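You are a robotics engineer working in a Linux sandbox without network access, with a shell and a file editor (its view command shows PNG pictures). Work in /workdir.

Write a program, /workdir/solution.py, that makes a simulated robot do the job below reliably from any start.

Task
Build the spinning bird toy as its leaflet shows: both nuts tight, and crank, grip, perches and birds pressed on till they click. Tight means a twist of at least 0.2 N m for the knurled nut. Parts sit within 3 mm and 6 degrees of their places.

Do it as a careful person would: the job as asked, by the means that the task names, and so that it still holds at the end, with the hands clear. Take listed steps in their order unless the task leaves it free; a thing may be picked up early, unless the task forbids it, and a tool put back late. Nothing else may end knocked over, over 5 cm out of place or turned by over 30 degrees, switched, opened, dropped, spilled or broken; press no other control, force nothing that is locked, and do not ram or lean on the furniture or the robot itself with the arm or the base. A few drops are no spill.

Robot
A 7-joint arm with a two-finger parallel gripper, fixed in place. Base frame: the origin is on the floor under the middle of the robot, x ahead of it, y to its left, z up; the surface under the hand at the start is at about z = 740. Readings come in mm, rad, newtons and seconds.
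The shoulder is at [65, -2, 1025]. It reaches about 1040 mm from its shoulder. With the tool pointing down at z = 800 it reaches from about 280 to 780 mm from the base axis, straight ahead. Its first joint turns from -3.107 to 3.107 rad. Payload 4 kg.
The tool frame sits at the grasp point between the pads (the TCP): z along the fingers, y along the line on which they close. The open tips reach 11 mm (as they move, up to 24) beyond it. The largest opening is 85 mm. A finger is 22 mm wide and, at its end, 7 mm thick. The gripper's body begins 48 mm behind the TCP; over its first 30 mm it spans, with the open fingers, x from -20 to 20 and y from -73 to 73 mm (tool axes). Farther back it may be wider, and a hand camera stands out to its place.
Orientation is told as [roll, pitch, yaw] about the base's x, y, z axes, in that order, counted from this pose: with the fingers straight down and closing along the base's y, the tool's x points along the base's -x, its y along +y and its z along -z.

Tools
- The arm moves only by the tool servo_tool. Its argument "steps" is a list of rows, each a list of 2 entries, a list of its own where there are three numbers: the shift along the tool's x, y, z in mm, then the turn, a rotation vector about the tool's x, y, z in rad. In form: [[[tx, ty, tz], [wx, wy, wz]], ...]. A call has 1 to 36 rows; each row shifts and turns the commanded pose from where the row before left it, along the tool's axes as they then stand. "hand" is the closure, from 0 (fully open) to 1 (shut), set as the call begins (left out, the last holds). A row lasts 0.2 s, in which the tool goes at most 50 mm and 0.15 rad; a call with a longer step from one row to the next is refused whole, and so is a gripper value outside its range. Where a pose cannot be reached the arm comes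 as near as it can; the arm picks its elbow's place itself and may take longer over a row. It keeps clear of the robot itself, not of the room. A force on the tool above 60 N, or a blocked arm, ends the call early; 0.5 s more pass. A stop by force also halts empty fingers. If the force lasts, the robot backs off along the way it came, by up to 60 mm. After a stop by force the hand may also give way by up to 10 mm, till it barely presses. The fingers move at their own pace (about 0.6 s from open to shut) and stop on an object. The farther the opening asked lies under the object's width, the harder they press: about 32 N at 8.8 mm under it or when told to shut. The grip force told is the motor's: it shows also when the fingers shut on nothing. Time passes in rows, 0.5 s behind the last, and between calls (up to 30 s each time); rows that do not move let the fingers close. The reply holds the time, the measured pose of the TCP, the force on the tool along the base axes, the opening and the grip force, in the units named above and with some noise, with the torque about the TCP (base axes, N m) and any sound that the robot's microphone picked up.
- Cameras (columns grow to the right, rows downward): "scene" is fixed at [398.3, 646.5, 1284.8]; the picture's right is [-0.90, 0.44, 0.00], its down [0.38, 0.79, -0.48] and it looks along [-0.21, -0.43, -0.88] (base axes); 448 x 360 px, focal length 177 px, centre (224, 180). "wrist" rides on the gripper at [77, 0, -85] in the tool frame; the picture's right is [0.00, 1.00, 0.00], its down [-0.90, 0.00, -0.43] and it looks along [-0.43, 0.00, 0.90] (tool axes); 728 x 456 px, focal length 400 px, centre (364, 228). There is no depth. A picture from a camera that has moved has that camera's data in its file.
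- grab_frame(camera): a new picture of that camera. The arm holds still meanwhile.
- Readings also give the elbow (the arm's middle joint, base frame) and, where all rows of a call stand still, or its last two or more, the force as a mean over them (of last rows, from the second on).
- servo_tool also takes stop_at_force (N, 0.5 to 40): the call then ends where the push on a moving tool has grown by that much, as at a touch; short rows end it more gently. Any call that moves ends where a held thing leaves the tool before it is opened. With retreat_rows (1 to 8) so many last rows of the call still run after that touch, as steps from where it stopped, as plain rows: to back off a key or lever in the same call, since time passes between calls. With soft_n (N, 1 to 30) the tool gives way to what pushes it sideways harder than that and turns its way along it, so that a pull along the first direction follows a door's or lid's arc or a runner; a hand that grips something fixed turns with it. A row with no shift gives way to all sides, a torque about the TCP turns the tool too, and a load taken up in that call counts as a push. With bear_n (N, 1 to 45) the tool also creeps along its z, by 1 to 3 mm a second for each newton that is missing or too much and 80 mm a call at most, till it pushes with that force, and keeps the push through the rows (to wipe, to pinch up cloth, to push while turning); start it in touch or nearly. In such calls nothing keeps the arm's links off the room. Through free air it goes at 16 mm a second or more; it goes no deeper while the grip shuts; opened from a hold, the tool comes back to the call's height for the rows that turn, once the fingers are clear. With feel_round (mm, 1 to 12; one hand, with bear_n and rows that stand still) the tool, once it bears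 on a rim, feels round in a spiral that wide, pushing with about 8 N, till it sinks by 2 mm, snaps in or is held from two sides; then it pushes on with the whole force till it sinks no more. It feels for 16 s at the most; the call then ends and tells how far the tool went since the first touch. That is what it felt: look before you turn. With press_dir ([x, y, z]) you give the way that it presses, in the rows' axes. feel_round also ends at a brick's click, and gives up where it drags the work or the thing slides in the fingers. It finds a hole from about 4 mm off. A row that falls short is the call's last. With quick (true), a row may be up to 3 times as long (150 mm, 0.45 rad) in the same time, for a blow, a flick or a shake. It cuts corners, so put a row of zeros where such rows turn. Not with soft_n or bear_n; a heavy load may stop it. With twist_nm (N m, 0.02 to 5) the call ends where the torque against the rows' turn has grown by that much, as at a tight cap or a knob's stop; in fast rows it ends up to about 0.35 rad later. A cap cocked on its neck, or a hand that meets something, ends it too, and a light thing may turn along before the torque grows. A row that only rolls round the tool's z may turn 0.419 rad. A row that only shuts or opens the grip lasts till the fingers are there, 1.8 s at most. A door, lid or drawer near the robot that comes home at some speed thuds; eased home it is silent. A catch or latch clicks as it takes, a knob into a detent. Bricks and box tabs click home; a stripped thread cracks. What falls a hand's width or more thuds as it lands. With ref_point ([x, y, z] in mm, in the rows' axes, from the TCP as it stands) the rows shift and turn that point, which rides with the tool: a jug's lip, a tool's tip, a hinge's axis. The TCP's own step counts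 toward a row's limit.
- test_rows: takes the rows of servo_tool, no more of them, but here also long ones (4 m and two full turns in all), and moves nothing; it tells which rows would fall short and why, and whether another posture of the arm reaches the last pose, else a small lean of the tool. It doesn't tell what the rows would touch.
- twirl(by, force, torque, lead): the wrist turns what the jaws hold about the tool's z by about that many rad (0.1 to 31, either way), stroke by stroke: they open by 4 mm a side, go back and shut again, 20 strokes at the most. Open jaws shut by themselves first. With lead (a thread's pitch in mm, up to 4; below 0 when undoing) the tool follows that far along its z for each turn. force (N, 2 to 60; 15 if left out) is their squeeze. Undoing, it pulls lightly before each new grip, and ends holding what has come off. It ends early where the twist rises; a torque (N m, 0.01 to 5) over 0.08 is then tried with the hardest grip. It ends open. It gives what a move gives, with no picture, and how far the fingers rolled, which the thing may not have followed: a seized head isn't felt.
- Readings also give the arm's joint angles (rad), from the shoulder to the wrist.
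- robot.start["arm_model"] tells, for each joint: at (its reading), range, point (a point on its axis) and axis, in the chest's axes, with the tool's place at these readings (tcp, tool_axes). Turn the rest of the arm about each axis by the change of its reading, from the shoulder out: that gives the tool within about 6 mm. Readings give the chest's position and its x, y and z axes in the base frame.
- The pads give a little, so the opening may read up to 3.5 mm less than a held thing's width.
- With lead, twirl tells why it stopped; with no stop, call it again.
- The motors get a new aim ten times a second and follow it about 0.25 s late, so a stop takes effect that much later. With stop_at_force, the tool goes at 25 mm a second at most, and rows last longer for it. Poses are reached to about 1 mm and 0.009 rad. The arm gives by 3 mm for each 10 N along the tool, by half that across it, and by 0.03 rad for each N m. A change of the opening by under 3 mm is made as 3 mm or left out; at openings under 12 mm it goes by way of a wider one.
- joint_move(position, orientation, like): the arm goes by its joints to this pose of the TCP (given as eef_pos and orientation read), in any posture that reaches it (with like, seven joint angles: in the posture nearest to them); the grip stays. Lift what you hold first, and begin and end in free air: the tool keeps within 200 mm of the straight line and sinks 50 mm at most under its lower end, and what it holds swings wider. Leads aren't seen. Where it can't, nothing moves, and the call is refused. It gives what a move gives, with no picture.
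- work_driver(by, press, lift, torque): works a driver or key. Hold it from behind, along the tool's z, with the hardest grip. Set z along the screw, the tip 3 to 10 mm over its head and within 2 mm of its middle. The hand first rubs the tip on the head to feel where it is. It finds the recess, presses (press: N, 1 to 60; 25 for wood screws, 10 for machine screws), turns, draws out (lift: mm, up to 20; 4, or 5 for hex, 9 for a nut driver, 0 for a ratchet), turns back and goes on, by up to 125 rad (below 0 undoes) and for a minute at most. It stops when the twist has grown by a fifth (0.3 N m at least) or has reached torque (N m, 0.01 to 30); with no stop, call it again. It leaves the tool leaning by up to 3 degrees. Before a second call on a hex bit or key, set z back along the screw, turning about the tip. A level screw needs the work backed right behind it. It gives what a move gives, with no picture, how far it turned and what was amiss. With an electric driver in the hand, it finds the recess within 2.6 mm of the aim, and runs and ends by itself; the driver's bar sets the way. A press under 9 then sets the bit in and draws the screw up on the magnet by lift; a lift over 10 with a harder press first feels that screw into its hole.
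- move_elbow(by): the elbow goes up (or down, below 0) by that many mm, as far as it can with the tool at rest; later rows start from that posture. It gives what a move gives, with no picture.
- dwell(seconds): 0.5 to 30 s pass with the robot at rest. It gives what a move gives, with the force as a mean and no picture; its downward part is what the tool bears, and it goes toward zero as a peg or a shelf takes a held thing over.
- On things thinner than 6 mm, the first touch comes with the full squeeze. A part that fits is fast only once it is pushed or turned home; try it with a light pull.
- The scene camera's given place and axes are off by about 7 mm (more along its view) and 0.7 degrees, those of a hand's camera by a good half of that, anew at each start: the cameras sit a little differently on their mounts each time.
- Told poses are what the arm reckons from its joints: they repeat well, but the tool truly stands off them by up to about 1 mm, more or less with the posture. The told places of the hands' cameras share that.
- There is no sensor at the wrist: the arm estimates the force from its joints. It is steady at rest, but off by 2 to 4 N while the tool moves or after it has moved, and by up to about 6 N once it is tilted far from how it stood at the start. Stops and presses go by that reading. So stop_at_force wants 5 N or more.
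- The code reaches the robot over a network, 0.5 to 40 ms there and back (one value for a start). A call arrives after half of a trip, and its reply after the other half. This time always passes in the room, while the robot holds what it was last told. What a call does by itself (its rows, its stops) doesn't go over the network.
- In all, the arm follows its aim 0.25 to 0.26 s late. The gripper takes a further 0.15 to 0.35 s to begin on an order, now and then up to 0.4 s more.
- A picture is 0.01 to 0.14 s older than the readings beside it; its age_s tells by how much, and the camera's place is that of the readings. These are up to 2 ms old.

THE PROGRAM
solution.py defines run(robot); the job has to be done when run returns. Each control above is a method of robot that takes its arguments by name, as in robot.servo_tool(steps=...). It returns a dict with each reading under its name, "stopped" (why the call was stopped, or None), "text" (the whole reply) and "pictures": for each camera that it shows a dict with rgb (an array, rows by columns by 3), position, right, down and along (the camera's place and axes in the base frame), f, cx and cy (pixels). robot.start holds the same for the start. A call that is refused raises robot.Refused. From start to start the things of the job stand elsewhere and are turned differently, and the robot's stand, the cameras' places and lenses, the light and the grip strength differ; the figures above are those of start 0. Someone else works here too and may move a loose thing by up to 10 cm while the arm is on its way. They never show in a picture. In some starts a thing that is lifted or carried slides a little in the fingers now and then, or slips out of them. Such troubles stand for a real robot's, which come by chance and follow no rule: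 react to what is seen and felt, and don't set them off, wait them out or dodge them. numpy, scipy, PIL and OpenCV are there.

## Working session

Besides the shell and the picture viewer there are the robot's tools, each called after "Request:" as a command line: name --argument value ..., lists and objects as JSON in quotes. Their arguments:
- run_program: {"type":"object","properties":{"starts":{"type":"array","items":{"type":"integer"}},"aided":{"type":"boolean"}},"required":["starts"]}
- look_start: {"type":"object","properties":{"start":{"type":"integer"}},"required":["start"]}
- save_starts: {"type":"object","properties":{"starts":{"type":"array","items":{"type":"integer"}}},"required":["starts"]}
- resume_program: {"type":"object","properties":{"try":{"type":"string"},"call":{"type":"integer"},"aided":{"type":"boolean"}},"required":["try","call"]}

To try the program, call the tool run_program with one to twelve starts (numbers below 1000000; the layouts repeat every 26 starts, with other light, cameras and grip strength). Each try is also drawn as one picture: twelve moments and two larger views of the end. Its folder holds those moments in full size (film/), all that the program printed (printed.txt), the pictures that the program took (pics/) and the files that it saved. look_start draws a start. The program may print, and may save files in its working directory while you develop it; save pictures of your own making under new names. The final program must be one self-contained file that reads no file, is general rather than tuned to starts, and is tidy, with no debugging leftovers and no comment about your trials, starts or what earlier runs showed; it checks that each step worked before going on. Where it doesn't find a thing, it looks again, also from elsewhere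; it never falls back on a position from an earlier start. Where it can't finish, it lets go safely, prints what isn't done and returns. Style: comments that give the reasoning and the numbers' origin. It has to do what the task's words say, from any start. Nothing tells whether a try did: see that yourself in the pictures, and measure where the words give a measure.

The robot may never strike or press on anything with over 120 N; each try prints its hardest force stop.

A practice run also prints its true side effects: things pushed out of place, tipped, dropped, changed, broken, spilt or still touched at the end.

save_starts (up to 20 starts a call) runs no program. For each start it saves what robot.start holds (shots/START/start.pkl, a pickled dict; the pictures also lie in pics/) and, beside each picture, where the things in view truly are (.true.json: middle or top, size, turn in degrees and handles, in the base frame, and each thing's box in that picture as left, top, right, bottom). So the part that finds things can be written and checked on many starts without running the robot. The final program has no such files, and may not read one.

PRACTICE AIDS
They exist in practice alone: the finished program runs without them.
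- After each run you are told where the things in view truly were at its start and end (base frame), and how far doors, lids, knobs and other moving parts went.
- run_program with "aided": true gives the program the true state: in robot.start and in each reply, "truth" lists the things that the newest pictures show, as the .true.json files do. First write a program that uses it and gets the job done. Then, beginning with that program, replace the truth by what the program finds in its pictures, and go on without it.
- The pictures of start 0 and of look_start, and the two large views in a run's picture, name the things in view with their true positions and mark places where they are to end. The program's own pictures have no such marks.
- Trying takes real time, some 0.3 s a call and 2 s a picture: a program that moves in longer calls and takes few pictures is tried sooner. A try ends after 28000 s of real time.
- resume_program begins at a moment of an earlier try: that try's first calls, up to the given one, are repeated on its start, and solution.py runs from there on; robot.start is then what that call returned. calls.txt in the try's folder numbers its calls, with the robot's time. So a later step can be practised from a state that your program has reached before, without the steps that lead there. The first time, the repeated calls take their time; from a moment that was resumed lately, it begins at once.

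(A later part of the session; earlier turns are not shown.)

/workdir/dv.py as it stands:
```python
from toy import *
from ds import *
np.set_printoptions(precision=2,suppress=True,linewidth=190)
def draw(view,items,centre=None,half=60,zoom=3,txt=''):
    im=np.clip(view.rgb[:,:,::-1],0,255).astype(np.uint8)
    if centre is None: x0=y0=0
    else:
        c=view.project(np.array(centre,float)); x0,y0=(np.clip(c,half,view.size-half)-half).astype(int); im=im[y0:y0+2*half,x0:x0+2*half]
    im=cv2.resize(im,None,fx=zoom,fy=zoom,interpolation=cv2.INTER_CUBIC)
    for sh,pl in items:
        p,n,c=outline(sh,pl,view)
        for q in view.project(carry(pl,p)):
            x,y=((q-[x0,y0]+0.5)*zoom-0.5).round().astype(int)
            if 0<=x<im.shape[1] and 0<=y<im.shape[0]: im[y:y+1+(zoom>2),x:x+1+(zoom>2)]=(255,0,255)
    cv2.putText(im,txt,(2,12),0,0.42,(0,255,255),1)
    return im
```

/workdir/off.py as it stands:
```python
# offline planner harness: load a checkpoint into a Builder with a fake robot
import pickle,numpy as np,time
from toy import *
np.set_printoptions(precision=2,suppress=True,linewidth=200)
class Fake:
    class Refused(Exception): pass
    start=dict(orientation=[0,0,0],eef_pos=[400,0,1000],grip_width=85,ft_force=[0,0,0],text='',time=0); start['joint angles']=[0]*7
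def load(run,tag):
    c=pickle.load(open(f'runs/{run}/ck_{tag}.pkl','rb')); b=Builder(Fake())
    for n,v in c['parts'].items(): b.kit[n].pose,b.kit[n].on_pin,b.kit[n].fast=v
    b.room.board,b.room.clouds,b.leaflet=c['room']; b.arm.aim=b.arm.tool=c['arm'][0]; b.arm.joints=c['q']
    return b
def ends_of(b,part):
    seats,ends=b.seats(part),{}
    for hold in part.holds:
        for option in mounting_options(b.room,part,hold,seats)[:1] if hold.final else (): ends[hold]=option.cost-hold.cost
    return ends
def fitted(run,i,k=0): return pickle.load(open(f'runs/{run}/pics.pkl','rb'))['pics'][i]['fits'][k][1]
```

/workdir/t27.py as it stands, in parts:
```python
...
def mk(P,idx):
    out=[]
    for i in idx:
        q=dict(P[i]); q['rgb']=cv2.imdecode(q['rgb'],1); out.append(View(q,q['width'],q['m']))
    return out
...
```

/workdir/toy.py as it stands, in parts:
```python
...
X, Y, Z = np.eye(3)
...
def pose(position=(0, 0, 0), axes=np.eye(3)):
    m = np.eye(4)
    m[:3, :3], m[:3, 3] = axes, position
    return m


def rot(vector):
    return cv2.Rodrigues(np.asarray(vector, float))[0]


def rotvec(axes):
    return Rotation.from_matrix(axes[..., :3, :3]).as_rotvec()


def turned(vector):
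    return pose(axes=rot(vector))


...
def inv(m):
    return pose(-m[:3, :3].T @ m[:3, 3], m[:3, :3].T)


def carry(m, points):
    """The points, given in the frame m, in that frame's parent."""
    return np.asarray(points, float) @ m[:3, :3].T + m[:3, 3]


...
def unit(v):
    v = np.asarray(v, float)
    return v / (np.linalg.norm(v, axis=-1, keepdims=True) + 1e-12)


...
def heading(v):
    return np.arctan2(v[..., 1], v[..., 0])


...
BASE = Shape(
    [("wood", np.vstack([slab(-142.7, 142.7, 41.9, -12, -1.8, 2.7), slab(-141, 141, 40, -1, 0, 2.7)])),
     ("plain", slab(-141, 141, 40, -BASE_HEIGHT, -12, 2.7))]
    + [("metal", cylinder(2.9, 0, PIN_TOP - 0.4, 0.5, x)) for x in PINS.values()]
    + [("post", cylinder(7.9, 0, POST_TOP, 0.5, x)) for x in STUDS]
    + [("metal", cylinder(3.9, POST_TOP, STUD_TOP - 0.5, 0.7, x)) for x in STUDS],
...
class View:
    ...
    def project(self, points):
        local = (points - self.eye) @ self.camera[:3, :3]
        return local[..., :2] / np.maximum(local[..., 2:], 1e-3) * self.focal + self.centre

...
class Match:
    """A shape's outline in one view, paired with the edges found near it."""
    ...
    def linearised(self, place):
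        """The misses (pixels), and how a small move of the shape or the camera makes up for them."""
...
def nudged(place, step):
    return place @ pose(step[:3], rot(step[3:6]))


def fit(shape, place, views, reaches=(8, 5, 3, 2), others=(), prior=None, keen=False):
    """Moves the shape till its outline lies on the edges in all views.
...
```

Request:
run_program --starts '[191,158]'

```text
start 191: the program ran to its end; ended at 237 s after 268 calls; force stops 0; side effects: none; picture: runs/023_start191/film.png
truly, at the start (base frame, mm): toy base middle [535.0, 337.0, 778.0], turned -45.0 degrees; green gear middle [133.0, 516.0, 768.0], turned -63.0 degrees; red gear middle [313.0, 398.0, 768.0], turned -142.0 degrees; yellow gear middle [274.0, 667.0, 768.0], turned -76.0 degrees; blue gear middle [306.0, 528.0, 768.0], turned -97.0 degrees; gear bridge middle [443.0, 245.0, 761.0], turned -45.0 degrees; knurled nut middle [426.0, 643.0, 747.0], turned -139.0 degrees; knurled nut middle [503.0, 498.0, 757.0], turned 56.0 degrees; green crank middle [741.0, 290.0, 758.0], turned -150.0 degrees; crank grip middle [377.0, 166.0, 752.0], turned -137.0 degrees; red perch middle [729.0, 234.0, 805.0], turned -45.0 degrees; red bird middle [902.0, 190.0, 749.0], turned -103.0 degrees; yellow perch middle [676.0, 181.0, 787.0], turned -45.0 degrees; yellow bird middle [785.0, 34.0, 759.0], turned 126.0 degrees; blue perch middle [684.0, 251.0, 757.0], turned -46.0 degrees; blue bird middle [743.0, -43.0, 759.0], turned -84.0 degrees
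truly, at the end (base frame, mm): toy base middle [535.0, 337.0, 778.0], turned -45.0 degrees; green gear middle [133.0, 516.0, 768.0], turned -63.0 degrees; red gear middle [313.0, 398.0, 768.0], turned -142.0 degrees; yellow gear middle [274.0, 667.0, 768.0], turned -76.0 degrees; blue gear middle [306.0, 528.0, 768.0], turned -97.0 degrees; gear bridge middle [443.0, 245.0, 761.0], turned -45.0 degrees; knurled nut middle [426.0, 643.0, 747.0], turned -139.0 degrees; knurled nut middle [503.0, 498.0, 757.0], turned 56.0 degrees; green crank middle [741.0, 290.0, 758.0], turned -150.0 degrees; crank grip middle [377.0, 166.0, 752.0], turned -137.0 degrees; red perch middle [729.0, 234.0, 805.0], turned -45.0 degrees; red bird middle [902.0, 190.0, 749.0], turned -103.0 degrees; yellow perch middle [676.0, 181.0, 787.0], turned -45.0 degrees; blue perch middle [684.0, 251.0, 757.0], turned -46.0 degrees; grey work board middle [503.0, 305.0, 751.0], turned -45.0 degrees; bird toy leaflet middle [732.0, 547.0, 873.0], turned -38.0 degrees
.56 at [309 529 769] d [0. 0. 0.] [0. 0. 0.] tilt 0.9 pics [32, 31, 33] 
125 candidate crank q0.59 at [744 292 758] d [0. 0. 0.] [0. 0. 0.] tilt 95.9 pics [28, 27, 26] 
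125 candidate crank q0.62 at [743 292 760] d [0. 0. 0.] [0. 0. 0.] tilt 88.1 pics [28, 27] 
125 candidate blue perch q0.54 at [685 251 761] d [0. 0. 0.] [0. 0. 0.] tilt 81.5 pics [28, 27, 26] 
125 candidate red perch q0.61 at [730 235 805] d [0. 0. 0.] [0. 0. 0.] tilt 0.9 pics [28, 27, 26] 
125 candidate red perch q0.46 at [890 168 786] d [0. 0. 0.] [0. 0. 0.] tilt 151.0 pics [25, 26] 
125 candidate blue bird q0.65 at [747 -49 756] d [0. 0. 0.] [0. 0. 0.] tilt 86.0 pics [25, 26] 
125 candidate blue bird q0.65 at [747 -49 756] d [0. 0. 0.] [0. 0. 0.] tilt 86.0 pics [25, 26] 
125 candidate yellow bird q0.60 at [786  36 759] d [0. 0. 0.] [0. 0. 0.] tilt 87.2 pics [25, 26] 
125 candidate yellow bird q0.60 at [786  36 759] d [0. 0. 0.] [0. 0. 0.] tilt 87.2 pics [25, 26] 
125 candidate red bird q0.64 at [902 187 751] d [0. 0. 0.] [0. 0. 0.] tilt 85.9 pics [25, 26] 
125 candidate red bird q0.64 at [902 187 752] d [0. 0. 0.] [0. 0. 0.] tilt 85.9 pics [25, 26] 
125 candidate red bird q0.64 at [902 187 752] d [0. 0. 0.] [0. 0. 0.] tilt 85.9 pics [25, 26] 
125 candidate first nut q0.51 at [506 502 760] d [0. 0. 0.] [0. 0. 0.] tilt 24.5 pics [31, 30, 29] 
125 candidate first nut q0.76 at [426 646 749] d [0. 0. 0.] [0. 0. 0.] tilt 3.0 pics [32, 31] 
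125 candidate second nut q0.51 at [506 502 760] d [0. 0. 0.] [0. 0. 0.] tilt 24.5 pics [31, 30, 29] 
125 candidate bridge q0.45 at [446 244 760] d [0. 0. 0.] [0. 0. 0.] tilt 3.8 pics [29, 30, 28] 
125 candidate bridge q0.56 at [447 245 761] d [0. 0. 0.] [0. 0. 0.] tilt 3.0 pics [29, 30] 
125 candidate yellow gear q0.57 at [274 667 770] d [0. 0. 0.] [0. 0. 0.] tilt 1.8 pics [33, 32, 31] 
125 candidate yellow gear q0.55 at [275 668 769] d [0. 0. 0.] [0. 0. 0.] tilt 2.9 pics [33, 32] 
125 candidate blue gear q0.56 at [309 529 769] d [0. 0. 0.] [0. 0. 0.] tilt 0.9 pics [32, 31, 33] 
125 candidate blue perch q0.54 at [685 251 761] d [0. 0. 0.] [0. 0. 0.] tilt 81.5 pics [28, 27, 26] 
125 candidate blue perch q0.54 at [685 251 761] d [0. 0. 0.] [0. 0. 0.] tilt 81.5 pics [28, 27, 26] 
125 candidate grip q0.57 at [406 280 781] d [0. 0. 0.] [0. 0. 0.] tilt 35.0 pics [30, 29] 
125 candidate second nut q0.51 at [506 502 760] d [0. 0. 0.] [0. 0. 0.] tilt 24.4 pics [30, 31, 29] 
125 survey missing [] board [510.28 301.79] -45.0 leaflet [  3.98 235.42 -10.  ] strain -1.01

start 158: the program ran to its end; ended at 182 s after 181 calls; force stops 0; side effects: none; picture: runs/023_start158/film.png
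truly, at the start (base frame, mm): toy base middle [703.0, 246.0, 776.0], turned -130.0 degrees; green gear middle [239.0, 400.0, 768.0], turned 106.0 degrees; red gear middle [483.0, 361.0, 768.0], turned -100.0 degrees; yellow gear middle [431.0, 598.0, 768.0], turned -129.0 degrees; blue gear middle [327.0, 523.0, 768.0], turned -86.0 degrees; gear bridge middle [549.0, 139.0, 761.0], turned -45.0 degrees; knurled nut middle [552.0, 502.0, 751.0], turned 130.0 degrees; knurled nut middle [538.0, 554.0, 747.0], turned 37.0 degrees; green crank middle [445.0, 124.0, 757.0], turned 57.0 degrees; crank grip middle [763.0, 48.0, 758.0], turned 153.0 degrees; red perch middle [835.0, 128.0, 805.0], turned -45.0 degrees; red bird middle [631.0, -78.0, 751.0], turned -31.0 degrees; yellow perch middle [782.0, 75.0, 787.0], turned -45.0 degrees; yellow bird middle [772.0, -152.0, 759.0], turned -17.0 degrees; blue perch middle [918.0, -19.0, 757.0], turned -85.0 degrees; blue bird middle [557.0, 66.0, 759.0], turned -51.0 degrees
truly, at the end (base frame, mm): toy base middle [703.0, 246.0, 776.0], turned -130.0 degrees; green gear middle [239.0, 400.0, 768.0], turned 106.0 degrees; red gear middle [483.0, 361.0, 768.0], turned -100.0 degrees; yellow gear middle [431.0, 598.0, 768.0], turned -129.0 degrees; blue gear middle [327.0, 523.0, 768.0], turned -86.0 degrees; gear bridge middle [549.0, 139.0, 761.0], turned -45.0 degrees; knurled nut middle [552.0, 502.0, 751.0], turned 130.0 degrees; knurled nut middle [538.0, 554.0, 747.0], turned 37.0 degrees; green crank middle [445.0, 124.0, 757.0], turned 57.0 degrees; crank grip middle [763.0, 48.0, 758.0], turned 153.0 degrees; red perch middle [835.0, 128.0, 805.0], turned -45.0 degrees; yellow perch middle [782.0, 75.0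, 787.0], turned -45.0 degrees; blue bird middle [557.0, 66.0, 759.0], turned -51.0 degrees; grey work board middle [609.0, 199.0, 751.0], turned -45.0 degrees; bird toy leaflet middle [872.0, 455.0, 873.0], turned -45.0 degrees
58 calibrate base q0.69 at [704 247 777] d [ 2.9  4.  -0.3] [  0.7   0.6 178.1] tilt 0.6 pics [13, 14, 15, 16, 17, 18, 19, 20] 
58 candidate bridge q0.69 at [549 140 762] d [0. 0. 0.] [0. 0. 0.] tilt 2.7 pics [8, 9, 7] 
58 candidate green gear q0.79 at [239 402 770] d [0. 0. 0.] [0. 0. 0.] tilt 0.1 pics [12, 11] 
58 candidate red gear q0.72 at [483 363 770] d [0. 0. 0.] [0. 0. 0.] tilt 0.6 pics [10, 11, 9] 
58 candidate yellow gear q0.69 at [433 600 769] d [0. 0. 0.] [0. 0. 0.] tilt 1.1 pics [12, 11, 10] 
58 candidate blue gear q0.67 at [327 525 769] d [0. 0. 0.] [0. 0. 0.] tilt 0.1 pics [12, 11, 10] 
58 candidate crank q0.90 at [445 126 758] d [0. 0. 0.] [0. 0. 0.] tilt 82.2 pics [9, 8] 
58 candidate blue perch q0.89 at [919 -19 760] d [0. 0. 0.] [0. 0. 0.] tilt 89.0 pics [5, 4] 
58 candidate yellow perch q0.52 at [782  76 792] d [0. 0. 0.] [0. 0. 0.] tilt 0.7 pics [6, 5, 7] 
58 candidate red perch q0.80 at [836 129 805] d [0. 0. 0.] [0. 0. 0.] tilt 0.2 pics [6, 5, 7] 
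58 candidate blue bird q0.74 at [559  65 758] d [0. 0. 0.] [0. 0. 0.] tilt 86.6 pics [8, 7] 
58 candidate yellow bird q0.75 at [ 775 -153  758] d [0. 0. 0.] [0. 0. 0.] tilt 87.4 pics [5, 6] 
58 candidate red bird q0.65 at [634 -78 751] d [0. 0. 0.] [0. 0. 0.] tilt 119.0 pics [6, 5, 7] 
58 candidate red bird q0.65 at [634 -78 751] d [0. 0. 0.] [0. 0. 0.] tilt 119.0 pics [6, 5, 7] 
58 candidate red bird q0.72 at [635 -77 754] d [0. 0. 0.] [0. 0. 0.] tilt 119.3 pics [6, 7] 
58 candidate grip q0.78 at [763  49 758] d [0. 0. 0.] [0. 0. 0.] tilt 90.0 pics [6, 5, 7] 
58 candidate first nut q0.71 at [539 555 749] d [0. 0. 0.] [0. 0. 0.] tilt 3.1 pics [11, 12, 10] 
58 candidate yellow perch q0.52 at [782  76 792] d [0. 0. 0.] [0. 0. 0.] tilt 0.7 pics [6, 5, 7] 
58 survey missing ['second nut'] board [612.15 197.08] -45.0 leaflet [ 16. 265. -10.] strain 2.88
```

```bash
cd /workdir && cat > t41.py <<'EOF'
from t38 import *
for run in ('023_start191','023_start158'):
    P=pickle.load(open(f'runs/{run}/pics.pkl','rb'))['pics']; S=pickle.load(open(f'runs/{run}/start.pkl','rb'))
    if run[-1]=='1': print(S['arm_model'],S['chest position'],P[-1]['keys'])
    idx=[i for i,p in enumerate(P) if p['tag'] in('a','wait','back')]; pl=P[-1]['base']
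    for i,x in zip(idx,mk(P,idx)):
        p2,q=fit(BASE,pl,[x],(8,6,4,2,2))
        print(i,f"{P[i]['tag']:5}",round(q,2),p2[:3,3],np.degrees(np.r_[p2[:2,2],heading(p2[:3,0])]),P[i]['q'],x.told[:3,3])
EOF
python3 t41.py
```

```text
{'at': [-0.77109, 0.75503, -1.66731, 1.54444, 0.76341, 1.65562, 2.28778], 'range': [[-3.05433, 3.05433], [-2.19911, 2.19911], [-3.05433, 3.05433], [0.03491, 2.53073], [-3.05433, 3.05433], [-2.04204, 2.04204], [-3.05433, 3.05433]], 'point': [[60.0, 0.0, -128.4], [56.3, -3.9, 0.0], [155.2, -108.9, 153.2], [254.9, -206.6, 310.8], [387.9, -47.6, 332.8], [457.2, 32.0, 341.9], [458.3, 31.1, 174.4]], 'axis': [[0.0, 0.0, 1.0], [0.697, 0.7171, 0.0], [-0.4915, 0.4776, -0.7282], [-0.5869, 0.4361, 0.6821], [-0.6561, -0.7498, -0.0851], [-0.752, 0.6591, -0.0092], [-0.0072, 0.0058, 1.0]], 'slides': [False, False, False, False, False, False, False], 'tcp': [459.3, 30.3, 32.4], 'tool_axes': [[-1.0, 0.0026, -0.0072], [0.0027, 1.0, -0.0058], [0.0072, -0.0058, -1.0]]} [0.1, 0.1, 1024.9] ['stopped', 'text', 'taken', 'pictures']
42 a     0.91 [536.31 336.85 771.62] [ -0.59  -0.41 -44.18] [ 0.63  0.51  0.09  1.61 -0.15  0.78  0.06] [ 565.4  335.6 1030.3]
43 wait  0.92 [536.27 336.9  771.59] [ -0.55  -0.37 -44.18] [ 0.63  0.51  0.09  1.61 -0.15  0.78  0.06] [ 565.3  335.5 1030.2]
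44 a     0.83 [536.26 336.64 771.76] [ -1.25  -0.44 -44.33] [ 0.49  0.51 -0.08  2.04 -0.82  0.11 -0.54] [517.4 222.8 934.6]
45 wait  0.83 [536.24 336.65 771.77] [ -1.25  -0.42 -44.33] [ 0.49  0.51 -0.08  2.04 -0.82  0.11 -0.54] [517.6 222.8 934.7]
46 a     0.9 [536.47 336.9  772.23] [ -0.82  -0.22 -44.27] [ 1.25  0.95  0.93  1.27 -0.49  1.17 -1.98] [500.  305.  966.5]
47 wait  0.91 [536.57 336.84 772.16] [ -0.84  -0.23 -44.28] [ 1.25  0.95  0.93  1.27 -0.49  1.17 -1.98] [500.1 305.1 966.3]
48 a     0.8 [536.   337.88 771.96] [ -0.93  -0.3  -44.29] [ 1.81  0.87  1.07  2.12 -0.48  0.09 -1.96] [396.7 262.2 938.7]
49 wait  0.83 [535.96 337.9  772.04] [ -0.94  -0.26 -44.34] [ 1.81  0.87  1.07  2.12 -0.48  0.09 -1.96] [396.9 262.4 938.8]
50 a     0.9 [534.91 337.79 770.75] [  0.24  -0.   -44.2 ] [ 1.71  0.88  0.96  2.12  0.64  0.01 -0.71] [427.5 397.  928.8]
51 wait  0.9 [534.96 337.74 770.77] [  0.2   -0.03 -44.2 ] [ 1.71  0.88  0.96  2.12  0.64  0.01 -0.71] [427.7 396.8 928.8]
52 a     0.84 [536.22 337.74 771.77] [ -0.52   0.06 -44.27] [0.89 0.58 0.02 1.87 0.89 0.5  0.73] [400.4 385.4 910.9]
53 wait  0.84 [536.2  337.75 771.84] [ -0.53   0.05 -44.27] [0.89 0.58 0.02 1.87 0.89 0.5  0.73] [400.6 385.2 910.8]
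54 a     0.91 [535.88 337.47 770.4 ] [ -0.92   0.38 -44.15] [-0.03  0.98 -0.94  1.41  0.65  0.94  1.94] [480.3 309.8 930.3]
55 wait  0.91 [535.89 337.41 770.38] [ -0.93   0.39 -44.14] [-0.03  0.98 -0.94  1.41  0.65  0.94  1.94] [480.2 309.9 930.3]
56 a     0.85 [537.47 338.08 772.64] [ -0.77   0.03 -44.07] [ 0.69  0.94 -0.65  1.22  1.    1.48  1.93] [387.7 390.2 940.4]
57 wait  0.85 [537.52 338.06 772.62] [ -0.75   0.06 -44.08] [ 0.69  0.94 -0.65  1.22  1.    1.48  1.93] [388.  390.1 940.5]
58 a     0.93 [536.03 336.56 771.12] [ -0.19   0.04 -44.11] [ 0.36  0.84 -0.49  1.24  0.39  1.16  0.44] [554.3 402.9 960.6]
59 wait  0.93 [536.05 336.49 771.04] [ -0.23  -0.   -44.11] [ 0.36  0.84 -0.49  1.24  0.39  1.16  0.44] [554.2 402.9 960.3]
60 a     0.91 [536.12 336.76 771.47] [ -0.29  -0.48 -44.17] [ 0.73  0.96 -0.09  0.92  0.26  1.46 -0.84] [603.2 386.8 953.3]
61 wait  0.91 [536.16 336.76 771.63] [ -0.3   -0.45 -44.17] [ 0.73  0.96 -0.09  0.92  0.26  1.46 -0.84] [603.3 386.7 953.4]
62 back  0.93 [536.18 336.56 771.34] [ -0.2    0.01 -44.08] [ 0.36  0.84 -0.5   1.24  0.4   1.16  0.43] [554.1 402.9 960.6]
63 back  0.85 [537.43 338.25 772.48] [ -0.72   0.07 -44.04] [ 0.69  0.94 -0.66  1.22  1.    1.48  1.93] [387.9 391.2 939.7]
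64 back  0.92 [536.12 337.45 770.35] [ -0.94   0.36 -44.15] [-0.02  0.97 -0.93  1.42  0.64  0.93  1.95] [479.7 310.4 930.2]
65 back  0.84 [536.48 337.63 771.81] [ -0.52   0.05 -44.29] [0.95 0.58 0.1  1.88 0.82 0.47 0.78] [400.3 385.4 910.7]
66 back  0.9 [535.15 337.63 771.16] [  0.17  -0.04 -44.22] [ 1.71  0.88  0.96  2.12  0.52  0.01 -0.59] [427.7 396.1 929. ]
67 back  0.83 [536.3  337.57 772.2 ] [ -0.92  -0.23 -44.37] [ 1.83  0.88  1.09  2.12 -0.68  0.1  -1.76] [397.  261.7 938.8]
68 back  0.9 [536.48 336.83 772.2 ] [ -0.81  -0.22 -44.31] [ 1.26  0.97  0.99  1.27 -0.56  1.19 -1.94] [500.5 304.5 965.5]
69 back  0.82 [536.13 336.37 771.65] [ -1.22  -0.39 -44.35] [ 0.51  0.51 -0.05  2.05 -0.94  0.11 -0.42] [516.6 222.7 934.9]
70 back  0.92 [536.19 336.81 771.73] [ -0.57  -0.4  -44.2 ] [ 0.68  0.51  0.17  1.61 -0.2   0.78  0.1 ] [ 564.8  334.5 1029.8]
21 a     0.92 [704.19 246.86 770.88] [   0.61    0.65 -129.88] [ 0.41  0.78  0.27  1.13 -0.37  1.06  0.17] [ 742.2  222.2 1026.9]
22 wait  0.92 [704.22 246.92 770.94] [   0.64    0.62 -129.89] [ 0.41  0.78  0.27  1.13 -0.37  1.06  0.17] [ 742.2  222.4 1026.7]
23 a     0.82 [703.78 246.65 770.47] [   0.96    0.17 -129.86] [ 0.39  0.72  0.28  1.62 -0.95  0.57 -0.5 ] [672.2 122.3 925.1]
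24 wait  0.83 [703.84 246.7  770.57] [   0.98    0.16 -129.83] [ 0.39  0.72  0.28  1.62 -0.95  0.57 -0.5 ] [672.1 122.5 924.9]
25 a     0.88 [702.85 247.46 770.87] [   0.71    0.2  -129.86] [ 0.83  1.13  0.98  0.84 -0.63  1.33 -2.03] [650.8 216.4 961.4]
26 wait  0.88 [702.8  247.43 770.76] [   0.71    0.22 -129.87] [ 0.83  1.13  0.98  0.84 -0.63  1.33 -2.03] [650.8 216.2 961.2]
27 a     0.84 [703.09 247.72 769.64] [   1.22   -0.12 -129.75] [ 0.3   1.03  0.69  0.97 -1.1   1.48 -1.99] [648.6  90.1 929.9]
28 wait  0.84 [703.16 247.52 769.89] [   1.22   -0.11 -129.75] [ 0.3   1.03  0.69  0.97 -1.1   1.48 -1.99] [648.7  90.6 930.3]
29 a     0.93 [703.54 246.2  770.34] [   0.81    0.62 -129.84] [ 0.04  1.07  0.27  1.07 -1.06  1.34  0.54] [770.8 112.6 903.2]
30 wait  0.93 [703.58 246.33 770.29] [   0.81    0.62 -129.82] [ 0.04  1.07  0.27  1.07 -1.06  1.34  0.54] [770.9 112.6 903.5]
31 a     0.85 [703.65 247.37 770.37] [   0.3     0.48 -129.86] [ 0.83  0.74  0.54  1.65 -0.33  0.36  1.62] [593.4 312.5 924.8]
32 wait  0.85 [703.62 247.32 770.41] [   0.3     0.49 -129.86] [ 0.83  0.74  0.54  1.65 -0.33  0.36  1.62] [593.8 312.4 924.9]
33 a     0.89 [703.32 246.87 770.53] [   0.63    0.4  -129.88] [ 0.21  1.08  0.03  0.77 -0.3   1.25  2.51] [653.3 232.4 932.4]
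34 wait  0.89 [703.26 246.74 770.44] [   0.64    0.41 -129.87] [ 0.21  1.08  0.03  0.77 -0.3   1.25  2.51] [653.3 232.4 932.4]
35 a     0.84 [703.16 247.04 770.72] [   0.36    0.39 -129.86] [0.85 0.95 0.37 1.03 0.24 1.12 2.41] [554.4 317.7 931. ]
36 wait  0.83 [703.14 247.15 770.75] [   0.37    0.39 -129.87] [0.85 0.95 0.37 1.03 0.24 1.12 2.41] [554.7 317.6 931. ]
37 a     0.87 [703.95 246.62 769.51] [   0.98   -0.18 -129.86] [-0.47  0.98 -0.88  1.88 -0.88 -0.15  1.78] [643.3 185.2 951.5]
38 wait  0.88 [704.07 246.07 769.23] [   1.02   -0.15 -129.91] [-0.47  0.98 -0.88  1.88 -0.88 -0.15  1.78] [644.1 186.  950.8]
39 a     0.89 [703.36 248.2  770.6 ] [   0.71    0.35 -129.77] [ 1.15  1.28  1.39  1.1  -0.81  1.22 -0.17] [700.6 318.1 957.2]
40 wait  0.89 [703.36 248.25 770.66] [   0.71    0.35 -129.77] [ 1.15  1.28  1.39  1.1  -0.81  1.22 -0.17] [700.7 318.1 957.3]
41 back  0.87 [703.88 246.2  769.26] [   1.07   -0.2  -129.93] [-0.46  0.97 -0.86  1.88 -0.84 -0.13  1.74] [643.8 185.9 951.3]
42 back  0.83 [703.95 247.68 770.24] [   0.28    0.29 -129.82] [ 0.57  0.97 -0.29  1.   -2.34 -1.28 -1.02] [554.3 318.  929.8]
43 back  0.89 [704.15 246.67 769.82] [   0.53    0.39 -129.98] [-0.01  1.18 -0.75  0.73 -2.69 -1.29 -0.95] [653.9 232.5 932.5]
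44 back  0.85 [704.23 247.32 770.59] [   0.21    0.45 -129.87] [ 0.45  0.71 -0.07  1.63 -2.41 -0.44 -2.42] [594.5 312.4 924.3]
45 back  0.93 [704.21 246.48 768.78] [   0.94    0.58 -129.99] [-0.48  1.6  -1.74  1.03 -2.14 -1.3   2.66] [772. 113. 903.]
46 back  0.86 [704.11 247.27 768.71] [   1.22   -0.13 -129.95] [-0.33  1.26 -1.27  0.93 -2.46 -1.27  0.33] [648.3  91.  929.7]
47 back  0.89 [703.69 247.11 769.92] [   0.65    0.22 -129.98] [ 0.25  1.16 -0.94  0.81 -2.04 -1.48  0.41] [650.7 216.5 961.4]
48 back  0.83 [703.87 246.48 769.37] [   1.04    0.14 -129.97] [-0.4   1.11 -1.24  1.58 -1.88 -0.76  0.96] [672.6 122.7 924.5]
49 back  0.92 [704.22 247.06 769.98] [   0.63    0.61 -129.99] [-0.18  1.15 -1.42  1.09 -1.99 -1.38  2.52] [ 742.4  223.2 1026.2]
```

```bash
cd /workdir && cat > t42.py <<'EOF'
from t38 import *
def screws(S,q):
    A=S['arm_model']; C=np.array(S['chest position']); T=np.eye(4); out=[]
    for a0,p,a,qq in zip(A['at'],A['point'],A['axis'],q):
        p=np.array(p)+C; a=unit(np.array(a)); pw=carry(T,p); aw=T[:3,:3]@a; out.append(np.r_[np.cross(pw,aw),aw])
        T=T@pose(p)@turned(a*(qq-a0))@pose(-p)
    return np.array(out)
SC=np.array([1,1,1,.01,.01,.01])
for run in ('023_start191','023_start158'):
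    P=pickle.load(open(f'runs/{run}/pics.pkl','rb'))['pics']; S=pickle.load(open(f'runs/{run}/start.pkl','rb'))
    idx=[i for i,p in enumerate(P) if p['tag'] in('a','back')]; pl=P[-1]['base']; M=[]; m0=P[-1]['m']
    V=mk(P,idx); X=[screws(S,P[i]['q']) for i in idx]
    for x in V:
        p2,q=fit(BASE,pl,[x],(8,6,4,2,2)); a=Match(BASE,p2,x,2); a.sure=a.sure*(np.abs(a.linearised(p2)[0])<1.2); M.append(a)
    def res(x,use,sel,per=False):
        r=[]
        for k in sel:
            a,s=M[k],X[k]; q=P[idx[k]]['q']
            tw=(x[12:19]*.001*use[0]+x[19:26]*.001*use[1]*np.sin(q)+x[26:33]*.001*use[1]*np.cos(q))@s; w=a.view
            c=pose([500,300,800]); D=c@pose(tw[:3]+np.cross(tw[3:],c[:3,3]),rot(tw[3:]))@inv(c)
            w.camera=D@w.told@nudged(m0,x[6:12]*SC); w.eye=w.camera[:3,3]
            r.append(np.sum((a.found-w.project(carry(nudged(pl,x[:6]*SC),a.points)))*a.normals,1)*a.sure)
        return r if per else np.concatenate(r+[x*.3])
    every=range(len(idx))
    for use,sel in (((0,0),every),((1,0),every),((1,0),range(8)),((1,1),every)):
        s=least_squares(lambda x:res(x,use,sel),np.zeros(33)); m=nudged(m0,s.x[6:12]*SC); p=nudged(pl,s.x[:6]*SC)
        print(use,len(sel),'rms',np.concatenate(res(s.x,use,every,True)).std().round(2),np.array([a.std() for a in res(s.x,use,every,True)]),'\n   mount',m[:3,3],np.degrees(rotvec(m)),'base',p[:3,3],np.degrees(p[:2,2]),'mrad',s.x[12:19],s.x[19:] if use[1] else '')
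EOF
python3 t42.py
```

```text
(0, 0) 19 rms 1.15 [0.58 0.84 1.05 0.6  1.62 1.03 1.47 1.77 0.68 0.92 0.65 1.78 1.23 1.1  1.12 0.9  1.14 1.05 0.51] 
   mount [4.34 0.77 0.02] [ 0.23 -0.25 -0.88] base [536.37 337.27 771.14] [-0.51 -0.16] mrad [0. 0. 0. 0. 0. 0. 0.] 
(1, 0) 19 rms 0.37 [0.38 0.3  0.32 0.26 0.38 0.37 0.39 0.37 0.39 0.36 0.32 0.48 0.35 0.4  0.43 0.28 0.35 0.29 0.35] 
   mount [ 4.15  1.49 -2.23] [ 0.14 -0.29 -0.22] base [535.82 335.23 770.83] [-0.24 -0.19] mrad [-5.96  6.78 -2.7  -3.98 -2.69  4.32  3.06] 
(1, 0) 8 rms 0.39 [0.31 0.28 0.32 0.25 0.4  0.34 0.34 0.35 0.49 0.39 0.44 0.5  0.35 0.43 0.54 0.4  0.35 0.33 0.3 ] 
   mount [ 3.87  1.5  -2.1 ] [ 0.14 -0.18 -0.49] base [535.62 335.72 770.6 ] [-0.29 -0.2 ] mrad [-5.1   7.05 -2.64 -4.09 -2.79  4.1  -0.69] 
(1, 1) 19 rms 0.33 [0.35 0.26 0.29 0.31 0.39 0.37 0.33 0.36 0.33 0.32 0.3  0.35 0.3  0.38 0.38 0.28 0.31 0.29 0.31] 
   mount [ 3.87  1.96 -2.98] [ 0.15 -0.19 -0.31] base [534.2  337.01 770.74] [-0.2  -0.13] mrad [-0.85  2.73 -2.03 -3.36 -3.33  3.27  1.45] [-2.98  2.1  -2.3  -1.48 -1.1   0.9   0.02  0.88  5.96 -0.72  0.85  0.67  0.73 -0.51]
(0, 0) 19 rms 0.93 [0.37 0.65 1.13 1.53 0.97 0.31 0.97 1.05 0.43 1.46 0.71 0.59 0.82 0.97 1.35 0.72 0.51 0.97 0.52] 
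   mount [-0.2  -2.4  -1.99] [-0.31 -0.52  0.07] base [703.94 247.11 769.34] [0.6 0.5] mrad [0. 0. 0. 0. 0. 0. 0.] 
(1, 0) 19 rms 0.45 [0.48 0.47 0.43 0.63 0.34 0.42 0.34 0.42 0.49 0.42 0.42 0.32 0.46 0.48 0.45 0.62 0.36 0.44 0.34] 
   mount [-0.41 -2.18 -2.54] [-0.36 -0.44 -0.02] base [702.07 248.82 769.16] [0.79 0.38] mrad [ 2.    0.52 -1.98  2.05  0.36 -1.43 -4.49] 
(1, 0) 8 rms 0.84 [0.46 0.47 0.38 0.52 0.36 0.37 0.34 0.32 0.65 0.48 0.4  0.97 1.3  1.41 1.08 1.42 1.01 1.08 1.  ] 
   mount [-0.28 -2.06 -2.47] [-0.35 -0.51  0.1 ] base [702.46 247.65 767.93] [0.78 0.47] mrad [ 0.07  2.76 -2.47  1.78  0.24 -2.49 -0.84] 
(1, 1) 19 rms 0.42 [0.41 0.49 0.39 0.51 0.43 0.36 0.34 0.36 0.43 0.43 0.47 0.32 0.42 0.32 0.38 0.59 0.35 0.45 0.32] 
   mount [-0.12 -2.06 -2.55] [-0.35 -0.54  0.1 ] base [702.64 248.28 769.29] [0.71 0.42] mrad [ 1.46 -2.88 -1.31  1.84 -0.33 -1.44 -0.46] [-0.8   2.35 -0.47 -0.53 -0.8  -0.74 -0.05 -0.24  2.63 -0.72  0.79  0.3   0.38 -0.12]
```

```bash
cd /workdir && cat src/p1_geom.py && grep -n "mount_error\|\.correct(\|\.told\|\.aim *=\|\.tool *=\|\.tool, \|View(" src/*.py && cat ed.py pv.py
```

```text
import copy
import functools
import itertools

import cv2
import numpy as np
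from scipy.spatial import ConvexHull, cKDTree
from scipy.spatial.transform import Rotation

# ----------------------------------------------------------------------------------------------
# Poses: 4 x 4 matrices, mm and rad
# ----------------------------------------------------------------------------------------------

X, Y, Z = np.eye(3)
TURN = 2 * np.pi
DOWN = np.diag([-1.0, 1.0, -1.0])    # the tool's axes at the told orientation [0, 0, 0]
rad = np.radians


def pose(position=(0, 0, 0), axes=np.eye(3)):
    m = np.eye(4)
    m[:3, :3], m[:3, 3] = axes, position
    return m


def rot(vector):
    return cv2.Rodrigues(np.asarray(vector, float))[0]


def rotvec(axes):
    return Rotation.from_matrix(axes[..., :3, :3]).as_rotvec()


def turned(vector):
    return pose(axes=rot(vector))


def spins(count):
    return np.array([turned(Z * TURN * k / count) for k in range(count)])


def inv(m):
    return pose(-m[:3, :3].T @ m[:3, 3], m[:3, :3].T)


def carry(m, points):
    """The points, given in the frame m, in that frame's parent."""
    return np.asarray(points, float) @ m[:3, :3].T + m[:3, 3]


def moved(m, shift):
    """The pose m, shifted along its parent's axes."""
    return pose(m[:3, 3] + shift, m[:3, :3])


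def unit(v):
    v = np.asarray(v, float)
    return v / (np.linalg.norm(v, axis=-1, keepdims=True) + 1e-12)


def length(v):
    return np.linalg.norm(v, axis=-1)


def wrap(angle, period=TURN):
    return (angle + period / 2) % period - period / 2


def heading(v):
    return np.arctan2(v[..., 1], v[..., 0])


def level(angle):
    """The level unit vector with that heading."""
    return np.array([np.cos(angle), np.sin(angle), 0.0])


def angle_between(a, b):
    return np.arccos(np.clip(np.sum(unit(a) * unit(b), axis=-1), -1, 1))


def swing(a, b):
    """The shortest turn that takes the direction a to b, as a rotation vector."""
    axis = np.cross(a, b)
    if length(axis) < 1e-9:
        axis = np.cross(a, X if abs(unit(a)[0]) < 0.9 else Y)
    return unit(axis) * angle_between(a, b)


def even_directions(step):
    """Directions spread evenly over the sphere, about that far apart: a sunflower spiral."""
    count = int(2 * TURN / step ** 2)
    heights, around = 1 - (np.arange(count) + 0.5) * 2 / count, np.arange(count) * np.pi * (3 - np.sqrt(5))
    return np.c_[np.sqrt(1 - heights ** 2)[:, None] * np.c_[np.cos(around), np.sin(around)], heights]


def apart(a, b):
    """Distance and angle between two poses."""
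    return length(a[:3, 3] - b[:3, 3]), length(rotvec(a[:3, :3].T @ b[:3, :3]))
src/p3_arm.py:109:        self.tool = pose(np.array(reply["eef_pos"]) - self.bias, axes)
src/p3_arm.py:120:        self.bias, self.tool, self.aim = self.bias - shift, moved(self.tool, shift), moved(self.aim, shift)
src/p3_arm.py:123:        self.aim, self.doubt = self.tool, 9 * READING_NOISE
src/p3_arm.py:136:            self.aim = pose(goal[:3, 3] + fix[:3], rot(fix[3:]) @ goal[:3, :3])
src/p4_vision.py:32:    def __init__(self, picture, width, mount_error=np.eye(4)):
src/p4_vision.py:44:        self.told = pose(picture["position"], Rotation.from_matrix(axes).as_matrix())
src/p4_vision.py:48:        self.tool = self.told @ inv(MOUNT)
src/p4_vision.py:53:        self.correct(mount_error)
src/p4_vision.py:55:    def correct(self, mount_error):
src/p4_vision.py:56:        self.camera = self.told @ mount_error
src/p4_vision.py:248:    mount_error = np.eye(4)
src/p4_vision.py:250:        view.correct(mount_error)
src/p4_vision.py:265:            place, mount_error = nudged(place, step), nudged(mount_error, step[6:])
src/p4_vision.py:267:                view.correct(mount_error)
src/p4_vision.py:268:    return mount_error, place, np.mean(sure * np.exp(-(misses / 1.2) ** 2))
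src/p6_plan.py:18:        self.tool = frame @ pose(tips - axes[:, 2] * tip_reach(width), axes)
src/p6_plan.py:157:        self.tool = place @ hold.tool
src/p6_plan.py:182:        raised = [moved(option.tool, Z * up) for up in (0, lift / 2, lift)]
src/p6_plan.py:188:                               *[room.clearance(option.tool, width, points) for width in closing])
src/p6_plan.py:253:            if room.headroom(part.pose @ hold.tool, width) > 1 and part.is_clear_of(hold):
src/p8_observe.py:15:        self.mount_error, self.leaflet = np.eye(4), None
src/p8_observe.py:57:        view = View(reply["pictures"]["wrist"], self.arm.width, self.mount_error)
src/p8_observe.py:156:                arm.rebias(views[-1].tool, 1 / len(views))
src/p8_observe.py:181:            view.correct(self.mount_error)
src/p8_observe.py:204:        mount_error, place, quality = max((calibrate(BASE, place, views) for place in places),
src/p8_observe.py:209:        self.mount_error = mount_error
src/p8_observe.py:211:            view.correct(mount_error)
src/p9_build.py:55:        self.log("closed", part, arm.width, apart(arm.tool, goal), arm.force)  #DEV
src/p9_build.py:99:        hold.tool = inv(self.held)
src/p9_build.py:219:                           if self.travel(moved(option.tool, self.up() * (part.entry + HOVER)))), None)
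src/p9_build.py:277:            lifted = moved(arm.tool, up * (part.entry + HOVER - self.height(seat)))
src/p9_build.py:299:        clicks, start, force = arm.clicks, arm.tool, arm.force @ up
def sub(f,a,b,n=1):
    f='/workdir/src/'+f if '/' not in f else f
    s=open(f).read(); assert s.count(a)>=1,(f,a); open(f,'w').write(s.replace(a,b) if n==0 else s.replace(a,b,n))
def cut(f,start,end,new):
    f='/workdir/src/'+f if '/' not in f else f
    s=open(f).read(); i=s.index(start); j=s.index(end,i) if end else len(s); open(f,'w').write(s[:i]+new+s[j:])
# python3 pv.py RUN idx,idx [half zoom cols] : pictures of a dev run with fits overlaid
from dv import *
import sys
kit=make_kit(); d=load(sys.argv[1]); a=sys.argv[3:]+[None]*3
half=int(a[0] or 0); zoom=float(a[1] or 1); ims=[]
for i in map(int,sys.argv[2].split(',')):
    p=d['pics'][i]; v=View(p,p['width'],p['m']); items=[(kit[n].shape,pl) for n,pl in p.get('fits',[])]
    c=carry(items[0][1],items[0][0].middle) if items else carry(v.tool,[0,0,20])
    if 'F' in sys.argv: items=items+list(v.hand.items()); v.blocked=lambda r,*a:np.zeros(len(r),bool)
    ims.append(draw(v,items,c if half else None,half,int(zoom),f"{i} {p['tag']}"))
sheet(ims,'v/s.png',int(a[2] or 2))
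```

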